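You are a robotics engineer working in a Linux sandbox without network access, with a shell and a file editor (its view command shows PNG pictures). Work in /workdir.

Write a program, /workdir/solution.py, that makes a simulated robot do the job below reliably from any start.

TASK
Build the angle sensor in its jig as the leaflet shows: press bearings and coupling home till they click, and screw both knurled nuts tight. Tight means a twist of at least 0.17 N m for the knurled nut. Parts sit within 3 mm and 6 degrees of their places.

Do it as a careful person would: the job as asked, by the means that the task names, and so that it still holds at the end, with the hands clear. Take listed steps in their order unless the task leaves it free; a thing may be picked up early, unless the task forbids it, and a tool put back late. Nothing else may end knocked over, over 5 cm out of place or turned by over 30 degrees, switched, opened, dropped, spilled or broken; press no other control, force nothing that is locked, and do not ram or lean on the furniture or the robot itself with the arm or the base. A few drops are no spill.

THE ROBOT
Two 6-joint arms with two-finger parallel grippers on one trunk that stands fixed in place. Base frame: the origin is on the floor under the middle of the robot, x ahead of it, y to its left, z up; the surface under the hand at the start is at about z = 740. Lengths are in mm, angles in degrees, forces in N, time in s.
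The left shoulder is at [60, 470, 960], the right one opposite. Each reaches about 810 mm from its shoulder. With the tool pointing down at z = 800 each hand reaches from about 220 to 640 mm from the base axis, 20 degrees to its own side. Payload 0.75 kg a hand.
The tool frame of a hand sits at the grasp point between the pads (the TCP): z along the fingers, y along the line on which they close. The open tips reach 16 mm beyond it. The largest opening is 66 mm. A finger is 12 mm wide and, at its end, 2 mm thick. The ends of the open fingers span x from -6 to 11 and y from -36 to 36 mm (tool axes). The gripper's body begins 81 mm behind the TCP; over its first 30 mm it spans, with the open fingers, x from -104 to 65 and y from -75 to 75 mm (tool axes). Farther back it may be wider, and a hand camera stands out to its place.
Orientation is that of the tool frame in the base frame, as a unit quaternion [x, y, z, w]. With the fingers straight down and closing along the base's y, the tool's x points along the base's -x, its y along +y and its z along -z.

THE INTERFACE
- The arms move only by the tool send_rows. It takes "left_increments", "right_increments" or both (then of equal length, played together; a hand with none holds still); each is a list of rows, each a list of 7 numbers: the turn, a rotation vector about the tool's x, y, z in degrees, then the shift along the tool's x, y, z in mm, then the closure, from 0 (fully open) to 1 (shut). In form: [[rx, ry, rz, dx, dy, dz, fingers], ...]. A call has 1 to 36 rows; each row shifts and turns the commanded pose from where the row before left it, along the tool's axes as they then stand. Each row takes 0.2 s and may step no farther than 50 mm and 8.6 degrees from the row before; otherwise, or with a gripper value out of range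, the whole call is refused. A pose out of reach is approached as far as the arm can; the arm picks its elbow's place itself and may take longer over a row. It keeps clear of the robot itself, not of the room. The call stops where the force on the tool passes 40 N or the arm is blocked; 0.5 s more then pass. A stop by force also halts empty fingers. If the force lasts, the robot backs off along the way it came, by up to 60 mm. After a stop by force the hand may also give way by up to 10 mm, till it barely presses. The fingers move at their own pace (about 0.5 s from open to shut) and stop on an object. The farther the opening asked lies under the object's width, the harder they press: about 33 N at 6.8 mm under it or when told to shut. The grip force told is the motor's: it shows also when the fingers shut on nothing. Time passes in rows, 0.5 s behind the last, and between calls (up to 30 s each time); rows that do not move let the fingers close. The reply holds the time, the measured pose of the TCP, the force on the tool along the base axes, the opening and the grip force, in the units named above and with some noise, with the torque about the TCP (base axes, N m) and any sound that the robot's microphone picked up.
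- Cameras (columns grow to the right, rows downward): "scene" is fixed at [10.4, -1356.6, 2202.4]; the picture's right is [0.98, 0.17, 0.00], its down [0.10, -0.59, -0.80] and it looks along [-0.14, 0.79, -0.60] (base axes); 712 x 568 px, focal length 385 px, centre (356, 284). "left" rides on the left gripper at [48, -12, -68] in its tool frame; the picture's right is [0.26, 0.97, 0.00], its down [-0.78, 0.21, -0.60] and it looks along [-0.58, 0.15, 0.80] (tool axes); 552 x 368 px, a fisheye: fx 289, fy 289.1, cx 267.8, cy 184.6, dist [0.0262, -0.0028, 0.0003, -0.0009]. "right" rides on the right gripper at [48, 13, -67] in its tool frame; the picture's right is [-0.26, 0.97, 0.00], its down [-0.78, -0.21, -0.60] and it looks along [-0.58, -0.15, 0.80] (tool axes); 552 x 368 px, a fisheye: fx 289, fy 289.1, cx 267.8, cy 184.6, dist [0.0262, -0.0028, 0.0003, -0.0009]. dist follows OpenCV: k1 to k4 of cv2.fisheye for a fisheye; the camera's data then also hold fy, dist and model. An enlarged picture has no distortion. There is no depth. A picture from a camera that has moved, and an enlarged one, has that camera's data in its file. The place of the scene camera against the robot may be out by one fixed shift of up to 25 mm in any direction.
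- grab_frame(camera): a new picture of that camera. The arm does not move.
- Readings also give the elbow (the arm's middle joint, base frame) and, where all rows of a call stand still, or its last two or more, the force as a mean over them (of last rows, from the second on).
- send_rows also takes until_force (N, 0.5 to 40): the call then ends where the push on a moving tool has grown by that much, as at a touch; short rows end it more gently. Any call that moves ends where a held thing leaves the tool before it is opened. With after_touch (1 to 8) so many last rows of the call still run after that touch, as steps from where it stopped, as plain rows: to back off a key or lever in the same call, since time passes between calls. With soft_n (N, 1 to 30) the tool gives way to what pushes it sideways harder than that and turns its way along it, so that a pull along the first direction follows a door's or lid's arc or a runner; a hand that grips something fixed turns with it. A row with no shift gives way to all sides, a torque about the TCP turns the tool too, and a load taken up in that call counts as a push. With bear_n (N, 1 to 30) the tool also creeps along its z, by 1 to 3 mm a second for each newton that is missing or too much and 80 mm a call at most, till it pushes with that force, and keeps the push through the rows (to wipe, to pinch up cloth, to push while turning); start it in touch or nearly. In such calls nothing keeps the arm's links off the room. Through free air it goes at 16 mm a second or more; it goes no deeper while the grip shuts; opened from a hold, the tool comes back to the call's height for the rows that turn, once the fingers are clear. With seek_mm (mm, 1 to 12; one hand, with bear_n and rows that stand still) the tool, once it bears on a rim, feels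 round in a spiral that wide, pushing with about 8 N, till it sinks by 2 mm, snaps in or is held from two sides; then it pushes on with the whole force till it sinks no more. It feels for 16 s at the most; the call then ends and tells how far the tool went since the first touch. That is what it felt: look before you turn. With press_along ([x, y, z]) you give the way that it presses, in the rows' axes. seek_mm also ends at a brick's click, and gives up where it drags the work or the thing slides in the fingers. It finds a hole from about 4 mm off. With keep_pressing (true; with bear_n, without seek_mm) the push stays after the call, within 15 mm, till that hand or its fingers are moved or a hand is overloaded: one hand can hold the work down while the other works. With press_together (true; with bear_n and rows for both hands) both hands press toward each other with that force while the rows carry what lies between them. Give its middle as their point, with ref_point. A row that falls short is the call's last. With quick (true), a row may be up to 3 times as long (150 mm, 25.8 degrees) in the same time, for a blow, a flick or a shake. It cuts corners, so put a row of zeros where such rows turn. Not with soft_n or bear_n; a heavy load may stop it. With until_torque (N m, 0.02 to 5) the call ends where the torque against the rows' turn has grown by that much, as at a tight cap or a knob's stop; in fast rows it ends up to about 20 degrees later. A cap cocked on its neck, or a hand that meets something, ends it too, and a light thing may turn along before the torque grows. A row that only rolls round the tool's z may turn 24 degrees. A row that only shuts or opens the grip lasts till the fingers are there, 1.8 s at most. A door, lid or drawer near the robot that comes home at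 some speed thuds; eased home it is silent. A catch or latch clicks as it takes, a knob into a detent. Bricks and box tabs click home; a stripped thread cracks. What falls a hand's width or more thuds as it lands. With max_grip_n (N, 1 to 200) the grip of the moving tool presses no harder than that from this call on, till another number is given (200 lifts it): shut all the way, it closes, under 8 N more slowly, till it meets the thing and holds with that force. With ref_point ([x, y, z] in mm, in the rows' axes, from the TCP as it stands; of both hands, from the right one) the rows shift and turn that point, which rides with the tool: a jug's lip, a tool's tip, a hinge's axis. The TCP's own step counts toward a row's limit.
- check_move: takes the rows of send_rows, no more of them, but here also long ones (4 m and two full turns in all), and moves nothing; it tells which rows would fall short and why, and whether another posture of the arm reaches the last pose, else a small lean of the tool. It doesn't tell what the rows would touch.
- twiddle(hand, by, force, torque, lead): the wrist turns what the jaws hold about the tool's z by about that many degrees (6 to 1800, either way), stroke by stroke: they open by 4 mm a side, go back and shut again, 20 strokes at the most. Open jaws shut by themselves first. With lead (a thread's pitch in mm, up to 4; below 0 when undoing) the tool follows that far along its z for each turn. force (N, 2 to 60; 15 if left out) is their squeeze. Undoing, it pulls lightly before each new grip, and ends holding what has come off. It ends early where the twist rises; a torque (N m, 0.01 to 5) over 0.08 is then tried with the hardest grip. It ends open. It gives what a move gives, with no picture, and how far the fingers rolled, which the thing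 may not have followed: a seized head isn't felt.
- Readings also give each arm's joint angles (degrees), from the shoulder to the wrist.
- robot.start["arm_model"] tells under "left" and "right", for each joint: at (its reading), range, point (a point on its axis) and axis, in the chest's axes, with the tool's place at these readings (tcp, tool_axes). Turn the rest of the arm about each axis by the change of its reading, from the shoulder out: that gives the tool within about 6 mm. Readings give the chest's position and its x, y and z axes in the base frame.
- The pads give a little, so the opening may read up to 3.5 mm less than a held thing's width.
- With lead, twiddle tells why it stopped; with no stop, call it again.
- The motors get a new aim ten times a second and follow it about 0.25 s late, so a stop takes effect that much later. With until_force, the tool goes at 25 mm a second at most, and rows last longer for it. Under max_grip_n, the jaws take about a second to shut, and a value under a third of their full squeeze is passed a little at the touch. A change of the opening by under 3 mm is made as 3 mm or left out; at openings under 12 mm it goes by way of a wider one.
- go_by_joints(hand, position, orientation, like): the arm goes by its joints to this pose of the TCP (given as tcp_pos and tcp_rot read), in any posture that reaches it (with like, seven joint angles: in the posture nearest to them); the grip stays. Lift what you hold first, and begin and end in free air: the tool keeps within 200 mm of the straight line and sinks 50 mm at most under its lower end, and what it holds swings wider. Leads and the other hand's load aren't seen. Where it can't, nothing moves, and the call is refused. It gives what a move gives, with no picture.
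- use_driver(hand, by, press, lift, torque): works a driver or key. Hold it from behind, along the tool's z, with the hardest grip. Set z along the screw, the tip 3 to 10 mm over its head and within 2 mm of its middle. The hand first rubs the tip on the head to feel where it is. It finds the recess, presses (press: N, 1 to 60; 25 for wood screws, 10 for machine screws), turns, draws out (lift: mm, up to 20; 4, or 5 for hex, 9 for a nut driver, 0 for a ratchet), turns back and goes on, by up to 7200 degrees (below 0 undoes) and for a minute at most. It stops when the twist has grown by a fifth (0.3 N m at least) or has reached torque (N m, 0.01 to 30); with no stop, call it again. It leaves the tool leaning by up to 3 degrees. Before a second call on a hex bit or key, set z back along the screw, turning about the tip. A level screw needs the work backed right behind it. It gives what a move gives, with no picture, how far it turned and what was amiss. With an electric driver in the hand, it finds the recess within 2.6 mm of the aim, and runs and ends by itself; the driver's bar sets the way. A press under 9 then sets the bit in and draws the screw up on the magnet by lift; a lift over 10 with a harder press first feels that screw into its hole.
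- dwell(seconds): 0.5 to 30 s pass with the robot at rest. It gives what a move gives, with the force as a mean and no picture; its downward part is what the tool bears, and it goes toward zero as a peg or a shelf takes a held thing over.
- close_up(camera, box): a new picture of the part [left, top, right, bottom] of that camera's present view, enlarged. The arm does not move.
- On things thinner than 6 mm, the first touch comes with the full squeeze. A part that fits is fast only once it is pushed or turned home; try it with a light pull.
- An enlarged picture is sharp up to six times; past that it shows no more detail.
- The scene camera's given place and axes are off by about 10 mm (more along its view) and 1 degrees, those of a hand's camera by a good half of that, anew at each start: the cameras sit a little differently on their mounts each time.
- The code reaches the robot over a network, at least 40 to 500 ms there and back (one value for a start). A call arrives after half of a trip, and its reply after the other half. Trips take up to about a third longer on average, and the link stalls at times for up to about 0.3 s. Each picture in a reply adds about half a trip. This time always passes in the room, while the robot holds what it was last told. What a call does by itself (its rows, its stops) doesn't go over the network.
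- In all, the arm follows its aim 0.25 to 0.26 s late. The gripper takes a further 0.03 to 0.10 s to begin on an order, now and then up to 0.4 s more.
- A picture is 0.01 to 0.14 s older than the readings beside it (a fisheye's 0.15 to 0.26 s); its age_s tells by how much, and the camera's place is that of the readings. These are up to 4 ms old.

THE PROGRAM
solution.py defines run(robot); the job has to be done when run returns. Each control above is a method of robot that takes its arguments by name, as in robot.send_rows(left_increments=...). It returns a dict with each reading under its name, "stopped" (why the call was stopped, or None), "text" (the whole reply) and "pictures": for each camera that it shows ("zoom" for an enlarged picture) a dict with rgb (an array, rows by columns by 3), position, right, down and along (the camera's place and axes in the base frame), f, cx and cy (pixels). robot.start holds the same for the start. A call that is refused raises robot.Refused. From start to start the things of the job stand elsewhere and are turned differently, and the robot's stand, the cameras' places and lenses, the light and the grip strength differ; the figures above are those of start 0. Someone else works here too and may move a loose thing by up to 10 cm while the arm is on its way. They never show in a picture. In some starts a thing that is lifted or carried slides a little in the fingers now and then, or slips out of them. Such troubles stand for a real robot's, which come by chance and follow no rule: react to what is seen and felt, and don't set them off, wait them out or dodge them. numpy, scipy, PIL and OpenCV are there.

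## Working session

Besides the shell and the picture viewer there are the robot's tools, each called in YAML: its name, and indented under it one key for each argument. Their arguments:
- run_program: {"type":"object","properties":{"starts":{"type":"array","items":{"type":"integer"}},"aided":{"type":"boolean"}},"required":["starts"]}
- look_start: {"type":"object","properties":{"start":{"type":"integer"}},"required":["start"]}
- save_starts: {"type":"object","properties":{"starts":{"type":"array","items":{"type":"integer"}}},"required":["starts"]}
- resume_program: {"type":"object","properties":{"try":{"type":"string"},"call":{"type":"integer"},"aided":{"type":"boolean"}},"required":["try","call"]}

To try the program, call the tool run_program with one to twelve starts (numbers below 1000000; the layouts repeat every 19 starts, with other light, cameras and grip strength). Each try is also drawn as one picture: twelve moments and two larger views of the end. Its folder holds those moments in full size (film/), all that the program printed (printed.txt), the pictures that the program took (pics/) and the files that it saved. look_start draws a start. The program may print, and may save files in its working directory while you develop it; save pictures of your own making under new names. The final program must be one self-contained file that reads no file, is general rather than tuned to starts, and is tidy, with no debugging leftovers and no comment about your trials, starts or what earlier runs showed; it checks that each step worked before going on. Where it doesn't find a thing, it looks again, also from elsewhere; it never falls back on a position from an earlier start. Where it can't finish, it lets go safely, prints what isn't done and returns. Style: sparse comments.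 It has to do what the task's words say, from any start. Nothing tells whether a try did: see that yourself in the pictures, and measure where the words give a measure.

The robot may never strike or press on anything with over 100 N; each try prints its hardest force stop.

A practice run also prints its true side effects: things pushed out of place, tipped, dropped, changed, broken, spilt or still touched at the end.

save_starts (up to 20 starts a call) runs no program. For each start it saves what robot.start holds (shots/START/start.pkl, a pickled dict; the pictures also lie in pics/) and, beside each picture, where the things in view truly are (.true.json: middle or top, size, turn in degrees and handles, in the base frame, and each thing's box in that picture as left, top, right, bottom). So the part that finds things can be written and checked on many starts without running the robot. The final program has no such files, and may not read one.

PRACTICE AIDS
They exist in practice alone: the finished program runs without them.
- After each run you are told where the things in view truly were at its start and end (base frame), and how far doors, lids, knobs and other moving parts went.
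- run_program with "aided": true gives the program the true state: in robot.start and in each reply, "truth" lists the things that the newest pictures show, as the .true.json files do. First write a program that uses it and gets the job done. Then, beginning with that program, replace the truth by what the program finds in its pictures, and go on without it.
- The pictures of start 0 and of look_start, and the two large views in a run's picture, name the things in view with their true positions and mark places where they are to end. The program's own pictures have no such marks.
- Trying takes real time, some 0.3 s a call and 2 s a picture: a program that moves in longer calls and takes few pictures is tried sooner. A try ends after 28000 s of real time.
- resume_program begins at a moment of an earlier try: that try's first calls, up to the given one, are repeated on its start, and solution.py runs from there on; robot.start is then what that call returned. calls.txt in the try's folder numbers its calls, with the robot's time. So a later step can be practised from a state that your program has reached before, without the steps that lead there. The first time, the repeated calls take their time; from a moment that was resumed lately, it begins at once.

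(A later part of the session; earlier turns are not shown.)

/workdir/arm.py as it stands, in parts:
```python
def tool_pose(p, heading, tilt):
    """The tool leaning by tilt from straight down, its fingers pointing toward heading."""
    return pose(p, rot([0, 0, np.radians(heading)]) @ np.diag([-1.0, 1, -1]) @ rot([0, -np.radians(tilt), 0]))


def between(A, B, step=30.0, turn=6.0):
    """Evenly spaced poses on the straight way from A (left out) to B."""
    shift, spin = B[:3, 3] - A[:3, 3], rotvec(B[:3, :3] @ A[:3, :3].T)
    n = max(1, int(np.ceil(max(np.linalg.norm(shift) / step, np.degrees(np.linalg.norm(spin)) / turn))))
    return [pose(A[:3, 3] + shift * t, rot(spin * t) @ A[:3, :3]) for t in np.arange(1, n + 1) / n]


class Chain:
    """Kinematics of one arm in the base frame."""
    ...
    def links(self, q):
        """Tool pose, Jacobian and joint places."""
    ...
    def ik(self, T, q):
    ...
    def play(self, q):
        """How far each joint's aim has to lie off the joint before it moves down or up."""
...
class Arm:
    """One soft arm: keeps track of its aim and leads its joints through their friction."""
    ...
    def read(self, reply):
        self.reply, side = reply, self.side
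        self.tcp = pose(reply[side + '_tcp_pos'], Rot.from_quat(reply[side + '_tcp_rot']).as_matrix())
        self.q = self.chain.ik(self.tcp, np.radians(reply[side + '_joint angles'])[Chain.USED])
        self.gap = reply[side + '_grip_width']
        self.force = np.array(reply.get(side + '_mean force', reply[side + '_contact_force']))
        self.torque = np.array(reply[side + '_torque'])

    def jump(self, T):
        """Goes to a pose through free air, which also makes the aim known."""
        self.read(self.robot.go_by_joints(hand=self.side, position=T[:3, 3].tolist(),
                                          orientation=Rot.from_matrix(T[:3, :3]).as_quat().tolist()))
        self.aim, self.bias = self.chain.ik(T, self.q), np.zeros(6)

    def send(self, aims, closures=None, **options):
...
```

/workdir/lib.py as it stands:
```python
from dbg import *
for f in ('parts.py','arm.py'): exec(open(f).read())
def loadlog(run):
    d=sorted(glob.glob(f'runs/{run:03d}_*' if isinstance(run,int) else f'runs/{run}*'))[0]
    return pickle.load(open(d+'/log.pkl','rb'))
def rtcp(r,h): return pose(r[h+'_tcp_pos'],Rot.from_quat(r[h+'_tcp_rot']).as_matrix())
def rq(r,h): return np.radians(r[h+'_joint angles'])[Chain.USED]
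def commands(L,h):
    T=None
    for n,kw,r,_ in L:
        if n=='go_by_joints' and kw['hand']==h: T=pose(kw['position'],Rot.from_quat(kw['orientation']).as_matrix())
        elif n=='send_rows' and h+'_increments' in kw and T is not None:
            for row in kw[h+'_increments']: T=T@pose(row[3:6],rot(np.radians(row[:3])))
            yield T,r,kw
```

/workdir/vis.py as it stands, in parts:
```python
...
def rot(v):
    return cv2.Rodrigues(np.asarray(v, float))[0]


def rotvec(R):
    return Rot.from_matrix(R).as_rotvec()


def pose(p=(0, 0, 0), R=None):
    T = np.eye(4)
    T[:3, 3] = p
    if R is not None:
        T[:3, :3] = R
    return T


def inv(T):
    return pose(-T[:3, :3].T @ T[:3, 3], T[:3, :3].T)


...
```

```bash
cd /workdir && cat $(ls -d runs/* | tail -1)/out.txt
```

```text
0 0 0.1
[[ 0.   -0.05 -0.05  0.   -0.05 -0.05 -0.   -0.   -0.   -0.   -0.   -0.    0.05  0.05 -0.06 -0.06 -0.06 -0.07 -0.07 -0.07 -0.07 -0.07 -0.07 -0.07  0.04  0.04  0.04  0.04  0.04 -0.07]
 [-0.07  0.04  0.    0.08 -0.22 -0.26 -0.18 -0.23 -0.25 -0.29 -0.31 -0.33 -0.23 -0.25 -0.19 -0.21 -0.23 -0.25 -0.25 -0.27 -0.27 -0.27 -0.24 -0.23 -0.29 -0.27 -0.24 -0.26 -0.28 -0.23]
 [-0.05  0.13  0.14  0.11 -0.02 -0.01 -0.16 -0.16 -0.38 -0.38 -0.38 -0.7  -0.74 -0.73 -0.87 -0.87 -0.87 -1.32 -1.33 -1.33 -1.56 -1.57 -1.56 -1.57 -1.99 -1.99 -1.99 -2.21 -2.21 -2.13]]
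0 0 -0.1
[[-0.07 -0.02 -0.02 -0.02 -0.02 -0.02 -0.02 -0.02 -0.02 -0.02  0.03  0.03 -0.18 -0.18 -0.29 -0.01 -0.01 -0.01 -0.01 -0.01 -0.01 -0.06 -0.   -0.   -0.06 -0.06 -0.06 -0.22 -0.22 -0.22]
 [-0.24 -0.14 -0.16 -0.18 -0.18 -0.2  -0.2  -0.23 -0.23 -0.25 -0.12 -0.14 -0.34 -0.36 -0.33 -0.35 -0.34 -0.38 -0.38 -0.38 -0.37 -0.2  -0.05 -0.03 -0.13 -0.13 -0.12 -0.18 -0.18 -0.17]
 [-2.24 -2.28 -2.28 -2.28 -2.27 -2.27 -2.27 -1.81 -1.83 -1.81 -1.85 -1.85 -1.3  -1.29 -1.31 -1.2  -1.18 -1.2  -1.2  -1.2  -1.21 -0.37 -0.3  -0.29 -0.26 -0.24 -0.25  0.25  0.27  0.26]]
0 0 0.23
[[-0.22 -0.22  0.05  0.05  0.05 -0.22 -0.06 -0.23 -0.07 -0.07 -0.19  0.03 -0.13]
 [-0.21 -0.23 -0.23 -0.23 -0.22 -0.23 -0.16 -0.25 -0.18 -0.18 -0.14 -0.26 -0.3 ]
 [ 0.15  0.28 -0.18 -0.18 -0.17 -0.53 -0.74 -0.95 -1.42 -1.42 -1.87 -2.15 -2.27]]
-40 0 0.1
[[ 0.01  0.01 -0.12 -0.12 -0.12 -0.12 -0.12 -0.01 -0.01 -0.26 -0.26 -0.13 -0.13 -0.13 -0.13 -0.13 -0.27 -0.14 -0.14 -0.14 -0.14 -0.14 -0.11 -0.14 -0.14 -0.04 -0.04 -0.16 -0.16 -0.16]
 [ 0.14  0.12 -0.03 -0.01 -0.01 -0.03 -0.03 -0.05 -0.05 -0.14 -0.16 -0.03 -0.03 -0.03 -0.05 -0.05 -0.19 -0.06 -0.08 -0.08 -0.08 -0.08  0.23 -0.08 -0.1  -0.26 -0.27 -0.28 -0.28 -0.26]
 [-0.12 -0.12 -0.24 -0.23 -0.23 -0.23 -0.21 -0.68 -0.58 -0.74 -0.73 -1.1  -1.1  -1.1  -1.22 -1.22 -1.34 -1.83 -1.83 -1.83 -1.83 -1.83 -2.11 -2.11 -2.1  -2.44 -2.44 -2.7  -2.7  -2.7 ]]
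-40 0 -0.1
[[-0.16 -0.14 -0.14 -0.15 -0.15 -0.04 -0.13 -0.13 -0.13 -0.14 -0.14 -0.14 -0.14 -0.05 -0.14 -0.14 -0.14 -0.12 -0.14 -0.14 -0.14 -0.14 -0.14 -0.12 -0.13 -0.13 -0.13 -0.08 -0.   -0.  ]
 [-0.26 -0.02  0.02 -0.09 -0.09 -0.25 -0.06 -0.05 -0.02 -0.11 -0.12 -0.13 -0.15 -0.41 -0.14 -0.14 -0.14  0.05 -0.06 -0.08 -0.08 -0.08 -0.1   0.02 -0.09 -0.08 -0.08  0.26 -0.11 -0.11]
 [-2.7  -2.79 -2.8  -2.8  -2.81 -2.58 -2.46 -2.46 -2.46 -2.23 -2.12 -2.13 -2.13 -2.22 -1.88 -1.88 -1.88 -1.42 -1.37 -1.37 -1.37 -1.37 -1.37 -1.17 -0.91 -0.92 -0.92 -0.31 -0.38 -0.38]]
-40 0 0.23
[[-0.   -0.   -0.01 -0.13 -0.01 -0.01 -0.14 -0.26 -0.02 -0.02 -0.38 -0.15 -0.15]
 [-0.11 -0.1  -0.08 -0.05 -0.07 -0.05 -0.04 -0.01 -0.07 -0.1  -0.02 -0.   -0.02]
 [-0.38 -0.37 -0.84 -0.94 -1.38 -1.37 -1.64 -1.47 -2.05 -2.06 -2.03 -2.53 -2.53]]
-40 20 0.1
[[ 0.18  0.19  0.19  0.21  0.12 -0.09 -0.07 -0.07 -0.07 -0.06 -0.37 -0.37 -0.38 -0.17  0.17  0.17  0.18  0.16  0.2  -0.06 -0.06 -0.06 -0.01 -0.02 -0.02 -0.01 -0.01 -0.11 -0.3  -0.31]
 [-0.19 -0.2  -0.2  -0.48 -0.28 -0.45 -0.42 -0.42 -0.44 -0.43 -0.4  -0.38 -0.36 -0.33 -0.36 -0.36 -0.34 -0.5  -0.51 -0.51 -0.5  -0.51 -0.23 -0.19 -0.15 -0.14 -0.27 -0.23 -0.22 -0.2 ]
 [-0.1  -0.11 -0.11 -0.18 -0.47 -0.17 -0.28 -0.3  -0.29 -0.3  -0.21 -0.2  -0.2  -0.5  -1.67 -1.67 -1.68 -1.57 -1.75 -1.84 -1.86 -1.85 -2.2  -2.18 -2.19 -2.2  -2.22 -2.42 -2.33 -2.33]]
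-40 20 -0.1
[[-0.31 -0.32  0.22  0.21  0.22  0.21 -0.07 -0.07 -0.08 -0.08 -0.14 -0.14 -0.15 -0.16 -0.16 -0.22 -0.22 -0.24 -0.24  0.03  0.08 -0.1  -0.12  0.21  0.2   0.2   0.07 -0.15 -0.16 -0.16]
 [-0.2  -0.36 -0.33 -0.34 -0.34 -0.32 -0.34 -0.32 -0.31 -0.28 -0.29 -0.29 -0.26 -0.21 -0.34 -0.21 -0.19 -0.35 -0.33 -0.54 -0.7  -0.58 -0.6  -0.28 -0.24 -0.2  -0.18 -0.19 -0.17 -0.15]
 [-2.33 -2.21 -2.78 -2.68 -2.7  -2.69 -1.98 -1.96 -1.95 -1.96 -1.58 -1.58 -1.56 -1.54 -1.55 -1.17 -1.17 -1.04 -1.04 -1.05 -1.17 -0.99 -0.88 -1.03 -1.03 -1.04 -0.39  0.02  0.04  0.04]]
-40 20 0.23
[[ 0.02  0.02 -0.06 -0.06  0.26  0.26  0.16  0.18  0.18 -0.07 -0.05  0.25  0.25]
 [-0.28 -0.28 -0.19 -0.19 -0.26 -0.24 -0.58 -0.6  -0.62 -0.48 -0.46 -0.39 -0.39]
 [-0.14 -0.14 -0.52 -0.53 -1.36 -1.36 -1.55 -1.61 -1.6  -1.86 -2.07 -2.82 -2.85]]
```

```bash
cd /workdir && cat > q3.py <<'E'
from lib import *
np.set_printoptions(precision=3,suppress=True,linewidth=200)
L=loadlog(12); C=Chain(L[0][2],'left'); h='left'
for i,(T,r,kw) in enumerate(commands(L,'left')):
    if not 73<=i<133: continue
    M=rtcp(r,'left'); print(i,M[:3,3],r['left_tcp_rot'],np.degrees(rotvec(T[:3,:3].T@M[:3,:3])).round(2),np.array(r['left_joint angles'])[Chain.USED],np.degrees(C.ik(T,rq(r,h))).round(2)[5],r['left_torque'],r['clock'])
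E
python3 q3.py
```

```text
73 [398.  300.5 944.3] [0.342, 0.94, 0.0, -0.01] [ 0.39  1.08 -0.11] [ 26.5   8.  102.4   0.2  70.6 -13.5] -13.54 [0.01, 0.06, 0.04] 66.5
74 [398.  300.5 944.2] [0.342, 0.94, 0.0, -0.01] [ 0.39  1.08 -0.21] [ 26.5   8.  102.4   0.2  70.6 -13.5] -13.64 [0.06, -0.01, 0.0] 67.4
75 [398.3 301.  944. ] [0.343, 0.939, 0.001, -0.009] [ 0.25  1.01 -0.17] [ 26.6   8.  102.4  -0.1  70.6 -13.5] -13.74 [-0.03, 0.03, 0.02] 68.2
76 [398.4 300.9 944.1] [0.343, 0.939, 0.001, -0.009] [ 0.25  1.01 -0.27] [ 26.6   8.  102.4  -0.1  70.6 -13.5] -13.84 [-0.04, 0.0, 0.01] 69.1
77 [398.4 300.9 944.1] [0.343, 0.939, 0.001, -0.009] [ 0.25  1.01 -0.37] [ 26.6   8.  102.4  -0.1  70.6 -13.6] -13.94 [0.0, 0.05, 0.0] 69.9
78 [398.3 300.9 944. ] [0.343, 0.939, 0.001, -0.009] [ 0.25  1.01 -0.47] [ 26.6   8.  102.4  -0.1  70.6 -13.6] -14.04 [0.02, 0.05, 0.0] 70.8
79 [398.3 300.8 944. ] [0.343, 0.939, 0.001, -0.009] [ 0.25  1.01 -0.57] [ 26.6   8.  102.4  -0.1  70.6 -13.6] -14.14 [0.03, 0.13, 0.08] 71.7
80 [397.9 300.3 944. ] [0.347, 0.938, 0.0, -0.009] [ 0.36  0.97 -0.2 ] [ 26.6   8.1 102.4   0.1  70.6 -14. ] -14.24 [0.02, 0.0, -0.05] 72.5
81 [397.9 300.3 944. ] [0.346, 0.938, 0.0, -0.009] [ 0.36  0.97 -0.4 ] [ 26.6   8.1 102.4   0.1  70.6 -14. ] -14.34 [0.06, 0.03, -0.01] 73.4
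82 [398.7 301.1 944. ] [0.348, 0.938, 0.002, -0.008] [ 0.11  0.94 -0.29] [ 26.6   8.1 102.4  -0.1  70.6 -14.1] -14.44 [-0.02, 0.06, 0.04] 74.2
83 [398.6 301.1 943.9] [0.348, 0.938, 0.002, -0.008] [ 0.11  0.94 -0.39] [ 26.6   8.1 102.4  -0.2  70.6 -14.1] -14.54 [-0.02, 0.04, 0.0] 75.1
84 [398.1 300.3 944. ] [0.351, 0.936, 0.001, -0.009] [ 0.26  1.01 -0.09] [ 26.6   8.1 102.4   0.1  70.6 -14.6] -14.64 [0.03, 0.05, 0.0] 75.9
85 [398.1 300.3 944. ] [0.351, 0.936, 0.001, -0.009] [ 0.26  1.01 -0.19] [ 26.6   8.1 102.4   0.1  70.6 -14.6] -14.74 [0.05, 0.03, -0.02] 76.8
86 [398.1 300.3 944. ] [0.351, 0.936, 0.001, -0.009] [ 0.26  1.01 -0.29] [ 26.6   8.1 102.5   0.1  70.6 -14.6] -14.84 [0.05, 0.02, -0.01] 77.6
87 [398.1 300.4 943.9] [0.352, 0.936, 0.001, -0.009] [ 0.26  1.   -0.28] [ 26.6   8.1 102.5   0.1  70.6 -14.7] -14.94 [0.08, 0.05, -0.01] 78.5
88 [398.1 300.4 943.9] [0.352, 0.936, 0.001, -0.009] [ 0.26  1.   -0.38] [ 26.6   8.1 102.5   0.1  70.6 -14.7] -15.04 [0.04, 0.08, 0.01] 79.4
89 [398.4 300.9 943.8] [0.353, 0.935, 0.002, -0.008] [ 0.11  0.94 -0.33] [ 26.6   8.1 102.5  -0.2  70.6 -14.7] -15.14 [-0.01, 0.0, 0.02] 80.2
90 [398.2 300.3 943.8] [0.357, 0.934, 0.001, -0.009] [0.26 1.   0.04] [ 26.6   8.1 102.5   0.   70.6 -15.2] -15.24 [0.04, 0.06, 0.0] 81.1
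91 [398.2 300.3 943.7] [0.357, 0.934, 0.001, -0.009] [ 0.26  1.   -0.06] [ 26.6   8.1 102.5   0.   70.5 -15.2] -15.34 [0.05, 0.0, 0.0] 81.9
92 [398.2 300.3 943.7] [0.357, 0.934, 0.001, -0.009] [ 0.26  1.   -0.16] [ 26.6   8.1 102.5   0.   70.5 -15.2] -15.44 [0.06, 0.04, 0.01] 82.8
93 [398.2 300.3 943.7] [0.357, 0.934, 0.001, -0.009] [ 0.26  1.   -0.26] [ 26.6   8.1 102.5   0.   70.5 -15.2] -15.54 [0.06, 0.03, 0.0] 83.7
94 [398.2 300.3 943.7] [0.357, 0.934, 0.001, -0.009] [ 0.26  1.   -0.36] [ 26.6   8.1 102.5   0.   70.5 -15.2] -15.64 [0.02, 0.03, -0.02] 84.5
95 [397.2 300.8 943.5] [0.359, 0.933, 0.001, -0.012] [ 0.39  1.32 -0.21] [ 26.6   8.1 102.5   0.   70.8 -15.6] -15.74 [-0.03, -0.11, 0.02] 85.3
96 [398.  300.6 943.8] [0.359, 0.933, 0.001, -0.009] [ 0.27  1.   -0.31] [ 26.6   8.1 102.5   0.   70.6 -15.6] -15.84 [0.04, 0.09, 0.02] 86.2
97 [397.9 300.6 943.7] [0.359, 0.933, 0.001, -0.009] [ 0.27  1.   -0.41] [ 26.6   8.1 102.5   0.   70.6 -15.6] -15.94 [-0.01, 0.08, -0.01] 87.0
98 [398.6 300.2 943.4] [0.361, 0.932, 0.0, -0.008] [ 0.33  0.85 -0.25] [ 26.6   8.1 102.5   0.   70.3 -15.8] -16.04 [0.04, 0.11, 0.01] 87.9
99 [398.6 300.2 943.3] [0.361, 0.932, 0.0, -0.008] [ 0.33  0.85 -0.35] [ 26.6   8.1 102.5   0.   70.3 -15.8] -16.14 [0.02, 0.11, 0.04] 88.7
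100 [398.3 300.4 943.3] [0.364, 0.931, 0.001, -0.008] [ 0.23  0.9  -0.09] [ 26.6   8.1 102.5   0.   70.4 -16.1] -16.24 [-0.04, -0.07, -0.02] 89.6
101 [398.3 300.4 943.3] [0.364, 0.931, 0.001, -0.008] [ 0.23  0.9  -0.19] [ 26.6   8.1 102.5   0.   70.4 -16.1] -16.34 [-0.06, -0.12, 0.0] 90.4
102 [398.4 300.3 943.4] [0.364, 0.931, 0.001, -0.008] [ 0.23  0.9  -0.29] [ 26.6   8.1 102.5   0.   70.4 -16.1] -16.44 [-0.01, -0.07, 0.04] 91.2
103 [398.4 300.3 943.4] [0.364, 0.931, 0.001, -0.008] [ 0.23  0.9  -0.19] [ 26.6   8.1 102.5   0.   70.4 -16.1] -16.34 [-0.07, -0.08, -0.02] 92.1
104 [398.  300.3 943.3] [0.365, 0.931, 0.001, -0.01] [0.31 1.11 0.02] [ 26.6   8.1 102.5   0.   70.6 -16.2] -16.24 [-0.03, -0.09, 0.0] 92.9
105 [398.1 300.3 943.5] [0.365, 0.931, 0.001, -0.01] [0.31 1.11 0.12] [ 26.6   8.1 102.5   0.   70.6 -16.2] -16.14 [-0.02, -0.14, 0.01] 93.8
106 [398.2 300.3 943.6] [0.365, 0.931, 0.001, -0.009] [0.27 1.   0.22] [ 26.6   8.1 102.4   0.   70.6 -16.2] -16.04 [-0.01, -0.09, 0.02] 94.6
107 [398.3 300.3 943.6] [0.365, 0.931, 0.001, -0.009] [0.27 1.   0.32] [ 26.6   8.1 102.4   0.   70.6 -16.2] -15.94 [-0.03, -0.07, 0.01] 95.5
108 [398.5 300.5 943.5] [0.362, 0.932, 0.0, -0.008] [0.33 0.85 0.05] [ 26.6   8.1 102.5   0.   70.4 -15.9] -15.84 [0.05, 0.09, 0.01] 96.3
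109 [397.7 300.6 943.2] [0.362, 0.932, 0.001, -0.01] [0.31 1.11 0.15] [ 26.6   8.1 102.5   0.   70.6 -15.8] -15.74 [-0.05, -0.1, -0.02] 97.2
110 [397.7 300.6 943.3] [0.362, 0.932, 0.001, -0.01] [0.31 1.11 0.25] [ 26.6   8.1 102.5   0.   70.6 -15.8] -15.64 [-0.05, -0.1, -0.02] 98.1
111 [397.8 300.6 943.4] [0.362, 0.932, 0.001, -0.01] [0.3  1.11 0.35] [ 26.6   8.1 102.5   0.   70.6 -15.8] -15.54 [-0.03, -0.09, -0.01] 98.9
112 [398.4 300.5 943.5] [0.36, 0.933, 0.001, -0.009] [0.26 1.   0.2 ] [ 26.6   8.1 102.5   0.   70.5 -15.6] -15.44 [0.07, 0.11, 0.01] 99.8
113 [398.4 300.5 943.4] [0.359, 0.933, 0.001, -0.009] [0.26 1.   0.19] [ 26.6   8.1 102.5   0.   70.5 -15.6] -15.34 [0.05, 0.09, -0.02] 100.7
114 [398.3 300.6 943.4] [0.359, 0.933, 0.001, -0.009] [0.26 1.   0.29] [ 26.6   8.1 102.5   0.   70.5 -15.6] -15.24 [0.04, 0.08, -0.01] 101.6
115 [398.3 300.6 943.3] [0.359, 0.933, 0.001, -0.009] [0.26 1.   0.39] [ 26.6   8.1 102.5   0.   70.5 -15.6] -15.14 [0.03, 0.05, -0.01] 102.5
116 [398.8 300.4 943.3] [0.359, 0.933, 0.0, -0.007] [0.28 0.75 0.49] [ 26.6   8.1 102.5   0.   70.3 -15.5] -15.04 [0.03, 0.02, 0.0] 103.3
117 [398.4 300.6 943.3] [0.357, 0.934, 0.001, -0.009] [0.26 1.01 0.34] [ 26.6   8.1 102.5   0.   70.4 -15.3] -14.94 [-0.06, -0.06, 0.01] 104.1
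118 [398.4 300.6 943.3] [0.357, 0.934, 0.001, -0.009] [0.26 1.01 0.44] [ 26.6   8.1 102.5   0.   70.5 -15.3] -14.84 [-0.03, -0.11, 0.0] 105.0
119 [398.4 300.6 943.3] [0.357, 0.934, 0.001, -0.009] [0.26 1.01 0.54] [ 26.6   8.1 102.5   0.   70.5 -15.3] -14.74 [-0.06, -0.06, -0.02] 105.8
120 [398.1 300.7 943.7] [0.353, 0.935, 0.001, -0.01] [0.3  1.11 0.17] [ 26.6   8.1 102.4   0.   70.7 -14.8] -14.64 [0.02, 0.11, -0.01] 106.8
121 [398.5 300.5 943.7] [0.353, 0.936, 0.001, -0.009] [0.25 1.01 0.23] [ 26.6   8.1 102.4   0.   70.5 -14.7] -14.54 [0.06, 0.1, 0.02] 107.6
122 [398.5 300.5 943.6] [0.353, 0.936, 0.001, -0.009] [0.25 1.01 0.33] [ 26.6   8.1 102.4   0.   70.5 -14.7] -14.44 [0.01, 0.09, 0.01] 108.5
123 [398.5 300.5 943.6] [0.353, 0.936, 0.001, -0.009] [0.25 1.01 0.43] [ 26.6   8.1 102.5   0.   70.5 -14.7] -14.34 [0.02, 0.08, -0.01] 109.3
124 [398.5 300.5 943.6] [0.353, 0.936, 0.001, -0.009] [0.25 1.01 0.53] [ 26.6   8.1 102.5   0.   70.5 -14.7] -14.24 [0.04, 0.08, 0.04] 110.2
125 [398.5 300.5 943.5] [0.353, 0.936, 0.001, -0.009] [0.25 1.01 0.63] [ 26.6   8.1 102.5   0.   70.5 -14.7] -14.14 [0.04, 0.05, -0.04] 111.0
126 [398.2 300.7 943.5] [0.351, 0.936, 0.001, -0.01] [0.29 1.11 0.51] [ 26.6   8.1 102.5   0.   70.6 -14.6] -14.04 [-0.06, -0.1, 0.02] 111.9
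127 [398.4 300.6 943.6] [0.349, 0.937, 0.001, -0.009] [0.25 1.01 0.36] [ 26.6   8.1 102.4   0.   70.6 -14.2] -13.94 [0.04, 0.11, -0.02] 112.7
128 [398.5 300.6 943.6] [0.349, 0.937, 0.001, -0.009] [0.25 1.01 0.46] [ 26.6   8.1 102.4   0.   70.5 -14.2] -13.84 [0.03, 0.1, -0.01] 113.5
129 [398.5 300.6 943.6] [0.349, 0.937, 0.001, -0.009] [0.25 1.01 0.56] [ 26.6   8.1 102.5   0.   70.5 -14.2] -13.74 [0.03, 0.12, -0.03] 114.4
130 [397.5 300.9 943.6] [0.344, 0.939, 0.001, -0.012] [0.36 1.33 0.04] [ 26.6   8.1 102.4   0.   70.8 -13.8] -13.64 [0.04, 0.03, -0.02] 115.5
131 [398.3 300.5 943.6] [0.344, 0.939, 0.0, -0.009] [0.35 0.97 0.14] [ 26.6   8.1 102.5   0.   70.6 -13.7] -13.54 [0.03, 0.11, 0.01] 116.3
132 [398.3 300.5 943.6] [0.344, 0.939, 0.0, -0.009] [0.35 0.97 0.24] [ 26.6   8.1 102.5   0.   70.6 -13.7] -13.44 [0.08, 0.07, -0.02] 117.2
```

```bash
cd /workdir && cat > e3.py <<'E'
@logged
def run(robot):
    a=Arm(robot,'left'); d=np.degrees
    def row(r,n=1): a.read(robot.send_rows(left_increments=[list(map(float,r))+[0]]*n))
    T=tool_pose((450,100,950),-44,10); a.jump(T); R=T[:3,:3]
    row(np.r_[0,0,0,R.T@[0,0,-10]],3); p=T[:3,3]-[0,0,30]
    for v,n in (((0,0,0),4),((0,0,-.3),20),((.21,.21,0),24),((0,0,-2),12)):
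        print(v)
        for k in range(n):
            row(np.r_[0,0,0,R.T@v]); p=p+v; print(a.tcp[:3,3]-p,d(rotvec(R.T@a.tcp[:3,:3])),d(a.q-a.chain.ik(pose(p,R),a.q)),a.torque)
E
cat vis.py parts.py arm.py dev.py e3.py > solution.py
```

```text
(no output)
```

run_program:
  starts: [5]
  aided: true

```text
start 5: the program ran to its end; ended at 71 s after 62 calls; force stops 0; side effects: none; picture: runs/013_start5/film.png
truly, at the start (base frame, mm): red coil middle [564.0, 271.0, 759.0], turned -72.0 degrees; yellow coil middle [601.0, 355.0, 759.0], turned -72.0 degrees; blue coil middle [542.0, 336.0, 759.0], turned -72.0 degrees; red coil middle [644.0, 226.0, 759.0], turned -72.0 degrees; yellow coil middle [585.0, 207.0, 759.0], turned -72.0 degrees; blue coil middle [623.0, 290.0, 759.0], turned -72.0 degrees; sensor rotor middle [527.0, -212.0, 784.0], turned -105.0 degrees; brass collar middle [446.0, -242.0, 751.0], turned -105.0 degrees; bearing bridge middle [576.0, -298.0, 752.0], turned -105.0 degrees; white pillar middle [500.0, -309.0, 767.0], turned -105.0 degrees; white pillar middle [486.0, -362.0, 767.0], turned -105.0 degrees; ball bearing middle [671.0, 348.0, 750.0], turned -72.0 degrees; knurled nut middle [432.0, -292.0, 753.0], turned -105.0 degrees; ball bearing middle [696.0, 272.0, 750.0], turned -72.0 degrees; knurled nut middle [418.0, -346.0, 753.0], turned -105.0 degrees; shaft coupling middle [461.0, -186.0, 759.0], turned -105.0 degrees
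truly, at the end (base frame, mm): red coil middle [564.0, 271.0, 759.0], turned -72.0 degrees; yellow coil middle [601.0, 355.0, 759.0], turned -72.0 degrees; blue coil middle [542.0, 336.0, 759.0], turned -72.0 degrees; red coil middle [644.0, 226.0, 759.0], turned -72.0 degrees; yellow coil middle [585.0, 207.0, 759.0], turned -72.0 degrees; blue coil middle [623.0, 290.0, 759.0], turned -72.0 degrees; sensor rotor middle [527.0, -212.0, 784.0], turned -105.0 degrees; brass collar middle [446.0, -242.0, 751.0], turned -105.0 degrees; bearing bridge middle [576.0, -298.0, 752.0], turned -105.0 degrees; white pillar middle [500.0, -309.0, 767.0], turned -105.0 degrees; white pillar middle [486.0, -362.0, 767.0], turned -105.0 degrees; ball bearing middle [671.0, 348.0, 750.0], turned -72.0 degrees; knurled nut middle [432.0, -292.0, 753.0], turned -105.0 degrees; ball bearing middle [696.0, 272.0, 750.0], turned -72.0 degrees; knurled nut middle [418.0, -346.0, 753.0], turned -105.0 degrees; shaft coupling middle [461.0, -186.0, 759.0], turned -105.0 degrees
calls 62 real 32 cpu 1
```

```bash
cd /workdir && cat $(ls -d runs/* | tail -1)/out.txt
```

```text
(0, 0, 0)
[-1.6  0.8 -3.2] [ 0.    0.85 -0.08] [ 0.06  0.38 -0.13 -0.01  0.59  0.14] [0.07 0.1  0.02]
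[-1.6  0.9 -3.5] [-0.01  0.84 -0.18] [ 0.06  0.38 -0.07 -0.02  0.53  0.25] [0.06 0.07 0.  ]
[-1.7  1.2 -3.7] [-0.01  0.84 -0.18] [ 0.04  0.33  0.06 -0.02  0.45  0.23] [0.04 0.08 0.03]
[-1.7  1.3 -4. ] [-0.07  0.99 -0.18] [ 0.06  0.44 -0.08 -0.09  0.63  0.27] [0.05 0.09 0.02]
(0, 0, -0.3)
[-1.6  1.3 -3.8] [-0.07  0.99 -0.18] [ 0.05  0.44 -0.13 -0.09  0.68  0.26] [0.04 0.05 0.01]
[-1.5  1.3 -3.7] [-0.07  0.99 -0.18] [ 0.04  0.45 -0.17 -0.09  0.7   0.25] [0.07 0.07 0.02]
[-1.6  1.3 -3.7] [-0.07  0.99 -0.18] [ 0.05  0.44 -0.14 -0.09  0.69  0.26] [0.07 0.1  0.03]
[-1.7  1.2 -4.2] [-0.07  0.99 -0.18] [ 0.06  0.46 -0.09 -0.09  0.61  0.28] [0.05 0.07 0.05]
[-1.7  1.2 -4.2] [-0.03  1.1  -0.18] [ 0.05  0.54 -0.23 -0.05  0.79  0.25] [0.05 0.07 0.01]
[-1.4  1.  -4.1] [-0.07  0.99 -0.18] [ 0.06  0.53 -0.23 -0.09  0.68  0.27] [ 0.06  0.08 -0.04]
[-1.5  1.1 -4.1] [-0.07  0.99 -0.18] [ 0.06  0.5  -0.18 -0.09  0.66  0.27] [0.09 0.11 0.03]
[-1.6  1.2 -4.1] [-0.07  0.99 -0.18] [ 0.06  0.48 -0.13 -0.09  0.64  0.27] [0.07 0.11 0.05]
[-1.5  1.2 -4.2] [-0.07  0.99 -0.18] [ 0.05  0.5  -0.14 -0.09  0.64  0.26] [ 0.07  0.06 -0.03]
[-1.3  1.  -4.1] [-0.07  0.99 -0.18] [ 0.05  0.55 -0.26 -0.09  0.7   0.26] [0.12 0.08 0.04]
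[-1.3  1.1 -4. ] [-0.07  0.99 -0.18] [ 0.04  0.53 -0.25 -0.09  0.7   0.25] [ 0.06  0.12 -0.04]
[-1.3  1.1 -3.9] [-0.07  0.99 -0.18] [ 0.04  0.53 -0.26 -0.09  0.72  0.25] [0.09 0.06 0.04]
[-1.6  1.  -4.1] [-0.07  0.99 -0.18] [ 0.07  0.51 -0.18 -0.1   0.66  0.29] [0.1  0.11 0.01]
[-1.3  1.2 -4.8] [-0.01  0.84 -0.18] [ 0.01  0.46  0.06 -0.01  0.33  0.2 ] [ 0.06  0.09 -0.02]
[-1.5  1.3 -4.9] [-0.07  0.99 -0.18] [ 0.04  0.52 -0.05 -0.09  0.52  0.25] [0.06 0.09 0.03]
[-1.5  1.5 -4.9] [-0.07  0.99 -0.18] [ 0.02  0.49  0.   -0.09  0.5   0.23] [0.08 0.1  0.  ]
[-1.6  1.6 -5. ] [-0.07  0.99 -0.18] [ 0.02  0.47  0.06 -0.09  0.46  0.23] [0.1  0.08 0.01]
[-1.5  1.4 -5.1] [-0.07  0.99 -0.18] [ 0.03  0.52 -0.   -0.09  0.48  0.24] [ 0.11  0.09 -0.02]
[-1.9  1.6 -5.4] [-0.07  0.99 -0.18] [ 0.05  0.44  0.18 -0.09  0.36  0.26] [0.11 0.09 0.03]
[-2.   1.6 -5.6] [-0.07  0.99 -0.18] [ 0.05  0.44  0.23 -0.09  0.32  0.27] [0.07 0.09 0.01]
(0.21, 0.21, 0)
[-2.21  1.39 -5.6 ] [-0.07  0.99 -0.18] [ 0.09  0.44  0.23 -0.1   0.32  0.3 ] [0.08 0.1  0.  ]
[-2.52  1.28 -5.9 ] [-0.02  1.1  -0.08] [ 0.1   0.5   0.17 -0.05  0.43  0.19] [ 0.01  0.07 -0.02]
[-2.83  1.07 -6.3 ] [-0.02  1.1  -0.08] [ 0.14  0.5   0.25 -0.05  0.35  0.24] [ 0.03  0.08 -0.01]
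[-3.04  1.06 -6.6 ] [-0.03  1.1  -0.18] [ 0.16  0.49  0.33 -0.07  0.28  0.37] [0.06 0.11 0.02]
[-2.95  0.85 -6.8 ] [ 0.02  1.2  -0.19] [ 0.16  0.61  0.14 -0.02  0.45  0.35] [0.06 0.03 0.  ]
[-3.16  0.74 -7.  ] [ 0.02  1.2  -0.19] [ 0.18  0.61  0.19 -0.03  0.4   0.38] [ 0.07  0.1  -0.01]
[-3.07  0.93 -7.2 ] [ 0.03  1.21 -0.08] [ 0.16  0.61  0.23 -0.01  0.37  0.24] [0.04 0.   0.  ]
[-3.18  1.32 -7.6 ] [ 0.03  1.21 -0.08] [ 0.13  0.56  0.4  -0.01  0.25  0.21] [0.06 0.03 0.01]
[-3.09  1.51 -7.8 ] [ 0.03  1.21 -0.08] [ 0.11  0.55  0.44 -0.01  0.21  0.19] [0.07 0.04 0.01]
[-3.2  1.4 -7.9] [ 0.03  1.21 -0.08] [ 0.13  0.56  0.45 -0.01  0.19  0.21] [0.07 0.   0.  ]
[-3.21  0.89 -8.  ] [ 0.03  1.21 -0.08] [ 0.17  0.63  0.34 -0.02  0.23  0.25] [0.06 0.02 0.05]
[-3.02  1.18 -8.2 ] [-0.04  1.35 -0.07] [ 0.16  0.74  0.19 -0.09  0.43  0.26] [0.03 0.02 0.02]
[-3.03  1.47 -8.2 ] [-0.04  1.35 -0.07] [ 0.14  0.69  0.27 -0.09  0.4   0.24] [0.   0.02 0.03]
[-3.24  1.36 -8.3 ] [-0.04  1.35 -0.07] [ 0.16  0.68  0.3  -0.09  0.37  0.27] [0.02 0.01 0.02]
[-2.95  1.45 -8.5 ] [-0.04  1.35 -0.07] [ 0.13  0.72  0.27 -0.09  0.36  0.24] [0.07 0.06 0.03]
[-3.06  1.44 -8.7 ] [-0.04  1.35 -0.07] [ 0.14  0.72  0.32 -0.09  0.32  0.25] [0.05 0.04 0.  ]
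[-3.27  1.23 -8.8 ] [-0.04  1.35 -0.07] [ 0.17  0.72  0.33 -0.1   0.3   0.28] [0.07 0.03 0.02]
[-2.88  1.72 -8.9 ] [-0.04  1.35 -0.07] [ 0.1   0.72  0.36 -0.09  0.28  0.21] [ 0.06  0.02 -0.01]
[-2.99  1.51 -9.  ] [-0.04  1.35 -0.07] [ 0.13  0.73  0.35 -0.09  0.27  0.24] [-0.02 -0.04 -0.01]
[-2.8  1.9 -9. ] [-0.19  1.29 -0.06] [ 0.14  0.66  0.48 -0.25  0.14  0.3 ] [0.03 0.02 0.  ]
[-3.01  1.79 -9.1 ] [-0.19  1.29 -0.06] [ 0.17  0.65  0.52 -0.26  0.11  0.33] [ 0.03 -0.01  0.03]
[-3.12  1.58 -9.1 ] [-0.19  1.29 -0.06] [ 0.19  0.66  0.5  -0.26  0.12  0.35] [-0.02  0.02  0.03]
[-3.13  1.37 -9.1 ] [-0.04  1.35 -0.07] [ 0.15  0.74  0.36 -0.1   0.25  0.26] [-0.01 -0.08 -0.01]
[-3.24  1.16 -9.1 ] [-0.04  1.35 -0.07] [ 0.18  0.75  0.34 -0.1   0.26  0.29] [-0.06 -0.06  0.01]
(0, 0, -2)
[-2.04  1.76 -7.4 ] [-0.08  1.25 -0.07] [ 0.05  0.69  0.12 -0.13  0.43  0.17] [0.12 0.07 0.01]
[-1.64  1.46 -5.5 ] [-0.13  1.14 -0.17] [ 0.07  0.62 -0.12 -0.18  0.63  0.31] [0.06 0.04 0.03]
[-1.24  1.16 -3.7 ] [-0.11  0.88 -0.17] [ 0.05  0.45 -0.16 -0.15  0.58  0.28] [0.1  0.09 0.01]
[-0.84  0.86 -2.6 ] [-0.15  0.78 -0.17] [ 0.06  0.42 -0.31 -0.2   0.66  0.31] [0.11 0.08 0.01]
[-0.84  0.86 -2.8 ] [-0.15  0.78 -0.17] [ 0.06  0.44 -0.29 -0.2   0.63  0.31] [0.09 0.08 0.  ]
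[-1.14  1.26 -3.2 ] [-0.15  0.78 -0.17] [ 0.05  0.36 -0.08 -0.2   0.5   0.3 ] [0.07 0.06 0.04]
[-0.54  0.96 -3.1 ] [-0.05  0.74 -0.18] [-0.01  0.46 -0.27 -0.07  0.55  0.2 ] [0.11 0.07 0.  ]
[-0.94  1.36 -2.9 ] [-0.05  0.74 -0.18] [-0.02  0.33 -0.09 -0.07  0.49  0.19] [0.09 0.09 0.05]
[-0.74  1.26 -2.9 ] [-0.15  0.78 -0.17] [ 0.02  0.41 -0.22 -0.19  0.59  0.27] [0.08 0.09 0.  ]
[-0.74  1.36 -1.6 ] [-0.15  0.78 -0.17] [ 0.01  0.31 -0.32 -0.19  0.78  0.27] [0.17 0.09 0.02]
[-0.34  1.26 -1.4 ] [-0.2   0.67 -0.17] [ 0.    0.31 -0.33 -0.24  0.7   0.28] [0.1  0.08 0.02]
[-0.54  1.16 -2.4 ] [-0.2   0.67 -0.17] [ 0.03  0.35 -0.22 -0.24  0.53  0.3 ] [ 0.12  0.08 -0.02]
```

```bash
cd /workdir && cat >> arm.py <<'E'

    def follow(self, path, rest=True, learn=0.5):
        """Moves through these poses of the reading."""
        q, aims, lean = self.q, [], np.zeros(6)
        for T in path:
            q, last = self.chain.ik(T, q), q
            low, high = self.chain.play(q)
            lean = np.clip(lean + (q - last) / np.radians(0.04), -1, 1)
            if not aims:
                aims.append(last + self.bias + (high + low) / 2 + lean * (high - low) / 2)
            aims.append(q + self.bias + (high + low) / 2 + lean * (high - low) / 2)
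        aims.append(aims[-1])
        if rest:
            aims.append(aims[-1] - lean * (high - low) / 2 * [0, 1, 1, 0, 0, 0])
        self.send(aims)
        self.bias += learn * (q - self.q).clip(-0.01, 0.01)
E
cat > e4.py <<'E'
@logged
def run(robot):
    rng=np.random.default_rng(0); d=np.degrees
    for h,s in (('left',1),('right',-1)):
      a=Arm(robot,h); a.jump(tool_pose((450,200*s,950),-30*s,20))
      for rest,learn in ((1,0),(0,0),(1,.5),(0,.5)):
        a.bias*=0; E=[]
        for i in range(5):
            T=tool_pose((540+rng.uniform(-30,30),rng.uniform(-30,30),880),-44*s+rng.uniform(-10,10),38)
            a.follow(between(a.tcp,pose((0,0,40))@T)+between(pose((0,0,40))@T,T,15),rest,learn); e=[a.tcp[:3,3]-T[:3,3]]
            for k in range(3):
                U=pose(T[:3,3],a.tcp[:3,:3]); a.follow([U],rest,learn); e.append(a.tcp[:3,3]-T[:3,3])
            for k in range(3):
                T=pose((0,0,-3))@T; U=pose(T[:3,3],a.tcp[:3,:3]); a.follow([U],rest,learn); e.append(a.tcp[:3,3]-T[:3,3])
            E.append(np.array(e)@rot([0,0,np.radians(-44*s)]))
        E=np.array(E); print(h,rest,learn); print(np.c_[E.mean(0).T,np.full(3,9),np.sqrt((E**2).mean(0)).T])
      a.follow(between(a.tcp,tool_pose((400,300*s,950),-30*s,20)))
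E
cat vis.py parts.py arm.py dev.py e4.py > solution.py
```

```text
(no output)
```

run_program:
  starts: [16]
  aided: true

```text
start 16: the program ran to its end; ended at 434 s after 284 calls; force stops 0; side effects: none; picture: runs/014_start16/film.png
truly, at the start (base frame, mm): red coil middle [571.0, 253.0, 759.0], turned -77.0 degrees; yellow coil middle [616.0, 333.0, 759.0], turned -77.0 degrees; blue coil middle [556.0, 320.0, 759.0], turned -77.0 degrees; yellow coil middle [586.0, 187.0, 759.0], turned -77.0 degrees; sensor rotor middle [508.0, -206.0, 784.0], turned -118.0 degrees; brass collar middle [423.0, -217.0, 751.0], turned -118.0 degrees; bearing bridge middle [537.0, -301.0, 752.0], turned -118.0 degrees; white pillar middle [461.0, -294.0, 767.0], turned -118.0 degrees; white pillar middle [435.0, -343.0, 767.0], turned -118.0 degrees; ball bearing middle [685.0, 320.0, 750.0], turned -77.0 degrees; knurled nut middle [398.0, -263.0, 753.0], turned -118.0 degrees; knurled nut middle [372.0, -312.0, 753.0], turned -118.0 degrees; shaft coupling middle [450.0, -166.0, 759.0], turned -118.0 degrees; rotor parts holder middle [470.0, -265.0, 748.0], turned -118.0 degrees; stator plate middle [540.0, 0.0, 784.0], turned -90.0 degrees
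truly, at the end (base frame, mm): sensor rotor middle [508.0, -206.0, 784.0], turned -118.0 degrees; brass collar middle [423.0, -217.0, 751.0], turned -118.0 degrees; bearing bridge middle [537.0, -301.0, 752.0], turned -118.0 degrees; white pillar middle [461.0, -294.0, 767.0], turned -118.0 degrees; white pillar middle [435.0, -343.0, 767.0], turned -118.0 degrees; ball bearing middle [685.0, 320.0, 750.0], turned -77.0 degrees; knurled nut middle [398.0, -263.0, 753.0], turned -118.0 degrees; knurled nut middle [372.0, -312.0, 753.0], turned -118.0 degrees; shaft coupling middle [450.0, -166.0, 759.0], turned -118.0 degrees; rotor parts holder middle [470.0, -265.0, 748.0], turned -118.0 degrees; coil holder middle [627.0, 266.0, 743.0], turned -77.0 degrees; stator plate middle [540.0, 0.0, 784.0], turned -90.0 degrees
calls 284 real 205 cpu 2
```

```bash
cd /workdir && cat $(ls -d runs/* | tail -1)/out.txt
```

```text
left 1 0
[[ 0.3   0.84  0.38  0.18  0.31  0.13  0.29  9.    0.71  1.19  1.65  1.56  0.49  0.76  0.59]
 [-0.27 -0.14 -0.    0.17  0.21 -0.21  0.14  9.    0.88  0.34  0.7   0.24  0.29  0.64  0.22]
 [ 1.9   0.48 -1.2  -0.26  1.46  0.02  1.52  9.    2.15  1.67  3.31  1.2   2.39  0.67  1.77]]
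left 0 0
[[-0.58 -0.37 -0.37 -0.3  -0.26 -0.11  0.14  9.    1.    0.58  0.5   0.53  0.81  0.66  0.65]
 [-0.02 -0.12 -0.04 -0.14  0.05  0.27  0.27  9.    1.13  0.91  0.71  0.55  0.61  0.5   0.51]
 [ 1.04  0.14  0.12 -0.84 -0.54 -0.46  0.5   9.    1.36  0.88  1.05  1.33  2.05  0.88  1.66]]
left 1 0.5
[[ 0.25  0.27  0.24 -0.47 -0.1   0.29  0.22  9.    0.58  0.61  1.27  0.76  0.59  0.84  0.96]
 [-0.17  0.71  0.04 -0.09 -0.18  0.23 -0.65  9.    1.04  0.82  0.39  0.35  0.32  0.39  0.78]
 [ 1.88  0.06  0.32 -1.38  0.08  0.58 -1.78  9.    2.09  1.43  1.64  1.8   1.23  2.07  2.24]]
left 0 0.5
[[-0.13  0.25  0.76 -0.19 -0.07  0.12 -0.23  9.    0.6   0.65  1.1   0.84  0.53  0.77  0.64]
 [-0.52  0.15  0.23 -0.17 -0.24  0.03  0.3   9.    1.62  0.47  0.45  0.19  0.54  0.52  0.56]
 [-0.14 -0.18  1.    0.32 -0.16 -0.6  -0.26  9.    1.12  1.53  1.37  1.42  1.56  1.43  0.92]]
right 1 0
[[ 1.31  1.36  1.26  0.79  0.9   0.8   1.16  9.    1.68  1.51  1.31  1.07  1.24  0.91  1.2 ]
 [-0.74 -0.69 -0.33 -0.48  0.08 -0.38 -0.75  9.    1.29  0.91  0.54  0.49  0.81  0.91  1.05]
 [ 2.5   0.28 -0.34 -0.9   1.3   1.46  1.82  9.    2.67  0.93  1.27  1.62  1.85  1.62  1.98]]
right 0 0
[[ 1.07  1.04  1.2   1.24  1.42  0.85  0.51  9.    1.28  1.38  1.37  1.3   1.53  1.31  1.06]
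 [-0.16 -0.07 -0.86 -0.59 -0.46 -0.27 -0.17  9.    1.07  1.11  1.06  0.94  0.72  0.41  0.41]
 [ 1.28  0.32  1.22  1.3   3.1   1.04  0.28  9.    1.35  1.08  1.23  1.43  3.59  2.09  1.88]]
right 1 0.5
[[ 0.11 -0.05 -0.3   0.08 -0.16  0.24  0.65  9.    1.12  0.64  0.66  0.99  1.06  1.14  0.97]
 [ 0.67 -0.76 -0.04  0.56 -0.24  0.15 -0.41  9.    1.28  1.05  0.51  0.62  0.91  0.64  0.51]
 [ 2.24 -0.62 -0.78  0.42 -0.88  0.34  0.76  9.    2.6   2.11  2.2   1.62  1.62  2.13  2.38]]
right 0 0.5
[[ 0.28 -0.03  0.18  0.2  -0.05  0.    0.29  9.    1.36  0.46  0.4   0.34  0.74  0.61  0.45]
 [ 0.24  0.12 -0.01 -0.3   0.33 -0.22 -0.42  9.    0.77  0.72  0.32  0.4   0.37  0.27  0.68]
 [ 0.66 -0.52 -0.24 -0.14 -0.3   0.64  0.48  9.    1.05  0.73  0.72  1.15  1.33  1.3   1.17]]
```

```bash
cd /workdir && cat > q4.py <<'E'
from lib import *
import warnings; warnings.simplefilter('ignore')
S=[]
L=loadlog(14)
for h in('left','right'):
    C=Chain(L[0][2],h); D=[]
    for T,r,kw in commands(L,h):
        qm=C.ik(rtcp(r,h),rq(r,h)); qc=C.ik(T,qm); lo,hi=C.play(qm); _,J,_=C.links(qc)
        D.append((T[:3,:3],np.linalg.solve(np.linalg.inv(J)[3:,3:],(qm-qc+(lo+hi)/2)[3:])))
    R,w=map(np.array,zip(*D[:-1])); w-=w.mean(0); print(np.degrees(w.std(0))); S.append((R,w/w.std(0)))
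G=Rot.create_group('O').as_matrix(); out=[]
freq=np.arange(20,420,.5)
def test(name,f):
    P=0
    for R,w in S:
        r=f(R); P=P+(np.abs(np.einsum('fnk,nj->fkj',np.exp(2j*np.pi*freq[:,None,None]*r[None]),w))**2).sum(2).mean(1)/len(R)/3
    i=P.argmax(); out.append((round(P[i]/2,2),name,freq[i]))
for j in range(3): test(('col',j),lambda R:R[:,:,j])
for gi,g in enumerate(G):
    test(('quat',gi),lambda R:Rot.from_matrix(R@g).as_quat(canonical=True))
    test(('rv',gi),lambda R:Rot.from_matrix(R@g).as_rotvec())
    for q in ('xyz','xzy','yzx'): test((q,gi),lambda R:Rot.from_matrix(R@g).as_euler(q))
out.sort(key=lambda a:-a[0]); print(*out[:12],sep='\n')
E
python3 q4.py
```

```text
[0.13 0.14 0.11]
[0.13 0.14 0.13]
(np.float64(3.91), ('col', 1), np.float64(21.0))
(np.float64(3.24), ('rv', 23), np.float64(20.5))
(np.float64(3.06), ('xyz', 4), np.float64(25.0))
(np.float64(3.06), ('xyz', 7), np.float64(25.0))
(np.float64(3.06), ('xyz', 9), np.float64(25.0))
(np.float64(3.06), ('xyz', 10), np.float64(25.0))
(np.float64(3.06), ('xyz', 14), np.float64(25.0))
(np.float64(3.06), ('xyz', 15), np.float64(25.0))
(np.float64(3.06), ('xyz', 22), np.float64(25.0))
(np.float64(3.06), ('xyz', 23), np.float64(25.0))
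(np.float64(3.03), ('yzx', 0), np.float64(20.5))
(np.float64(3.03), ('yzx', 2), np.float64(20.5))
```

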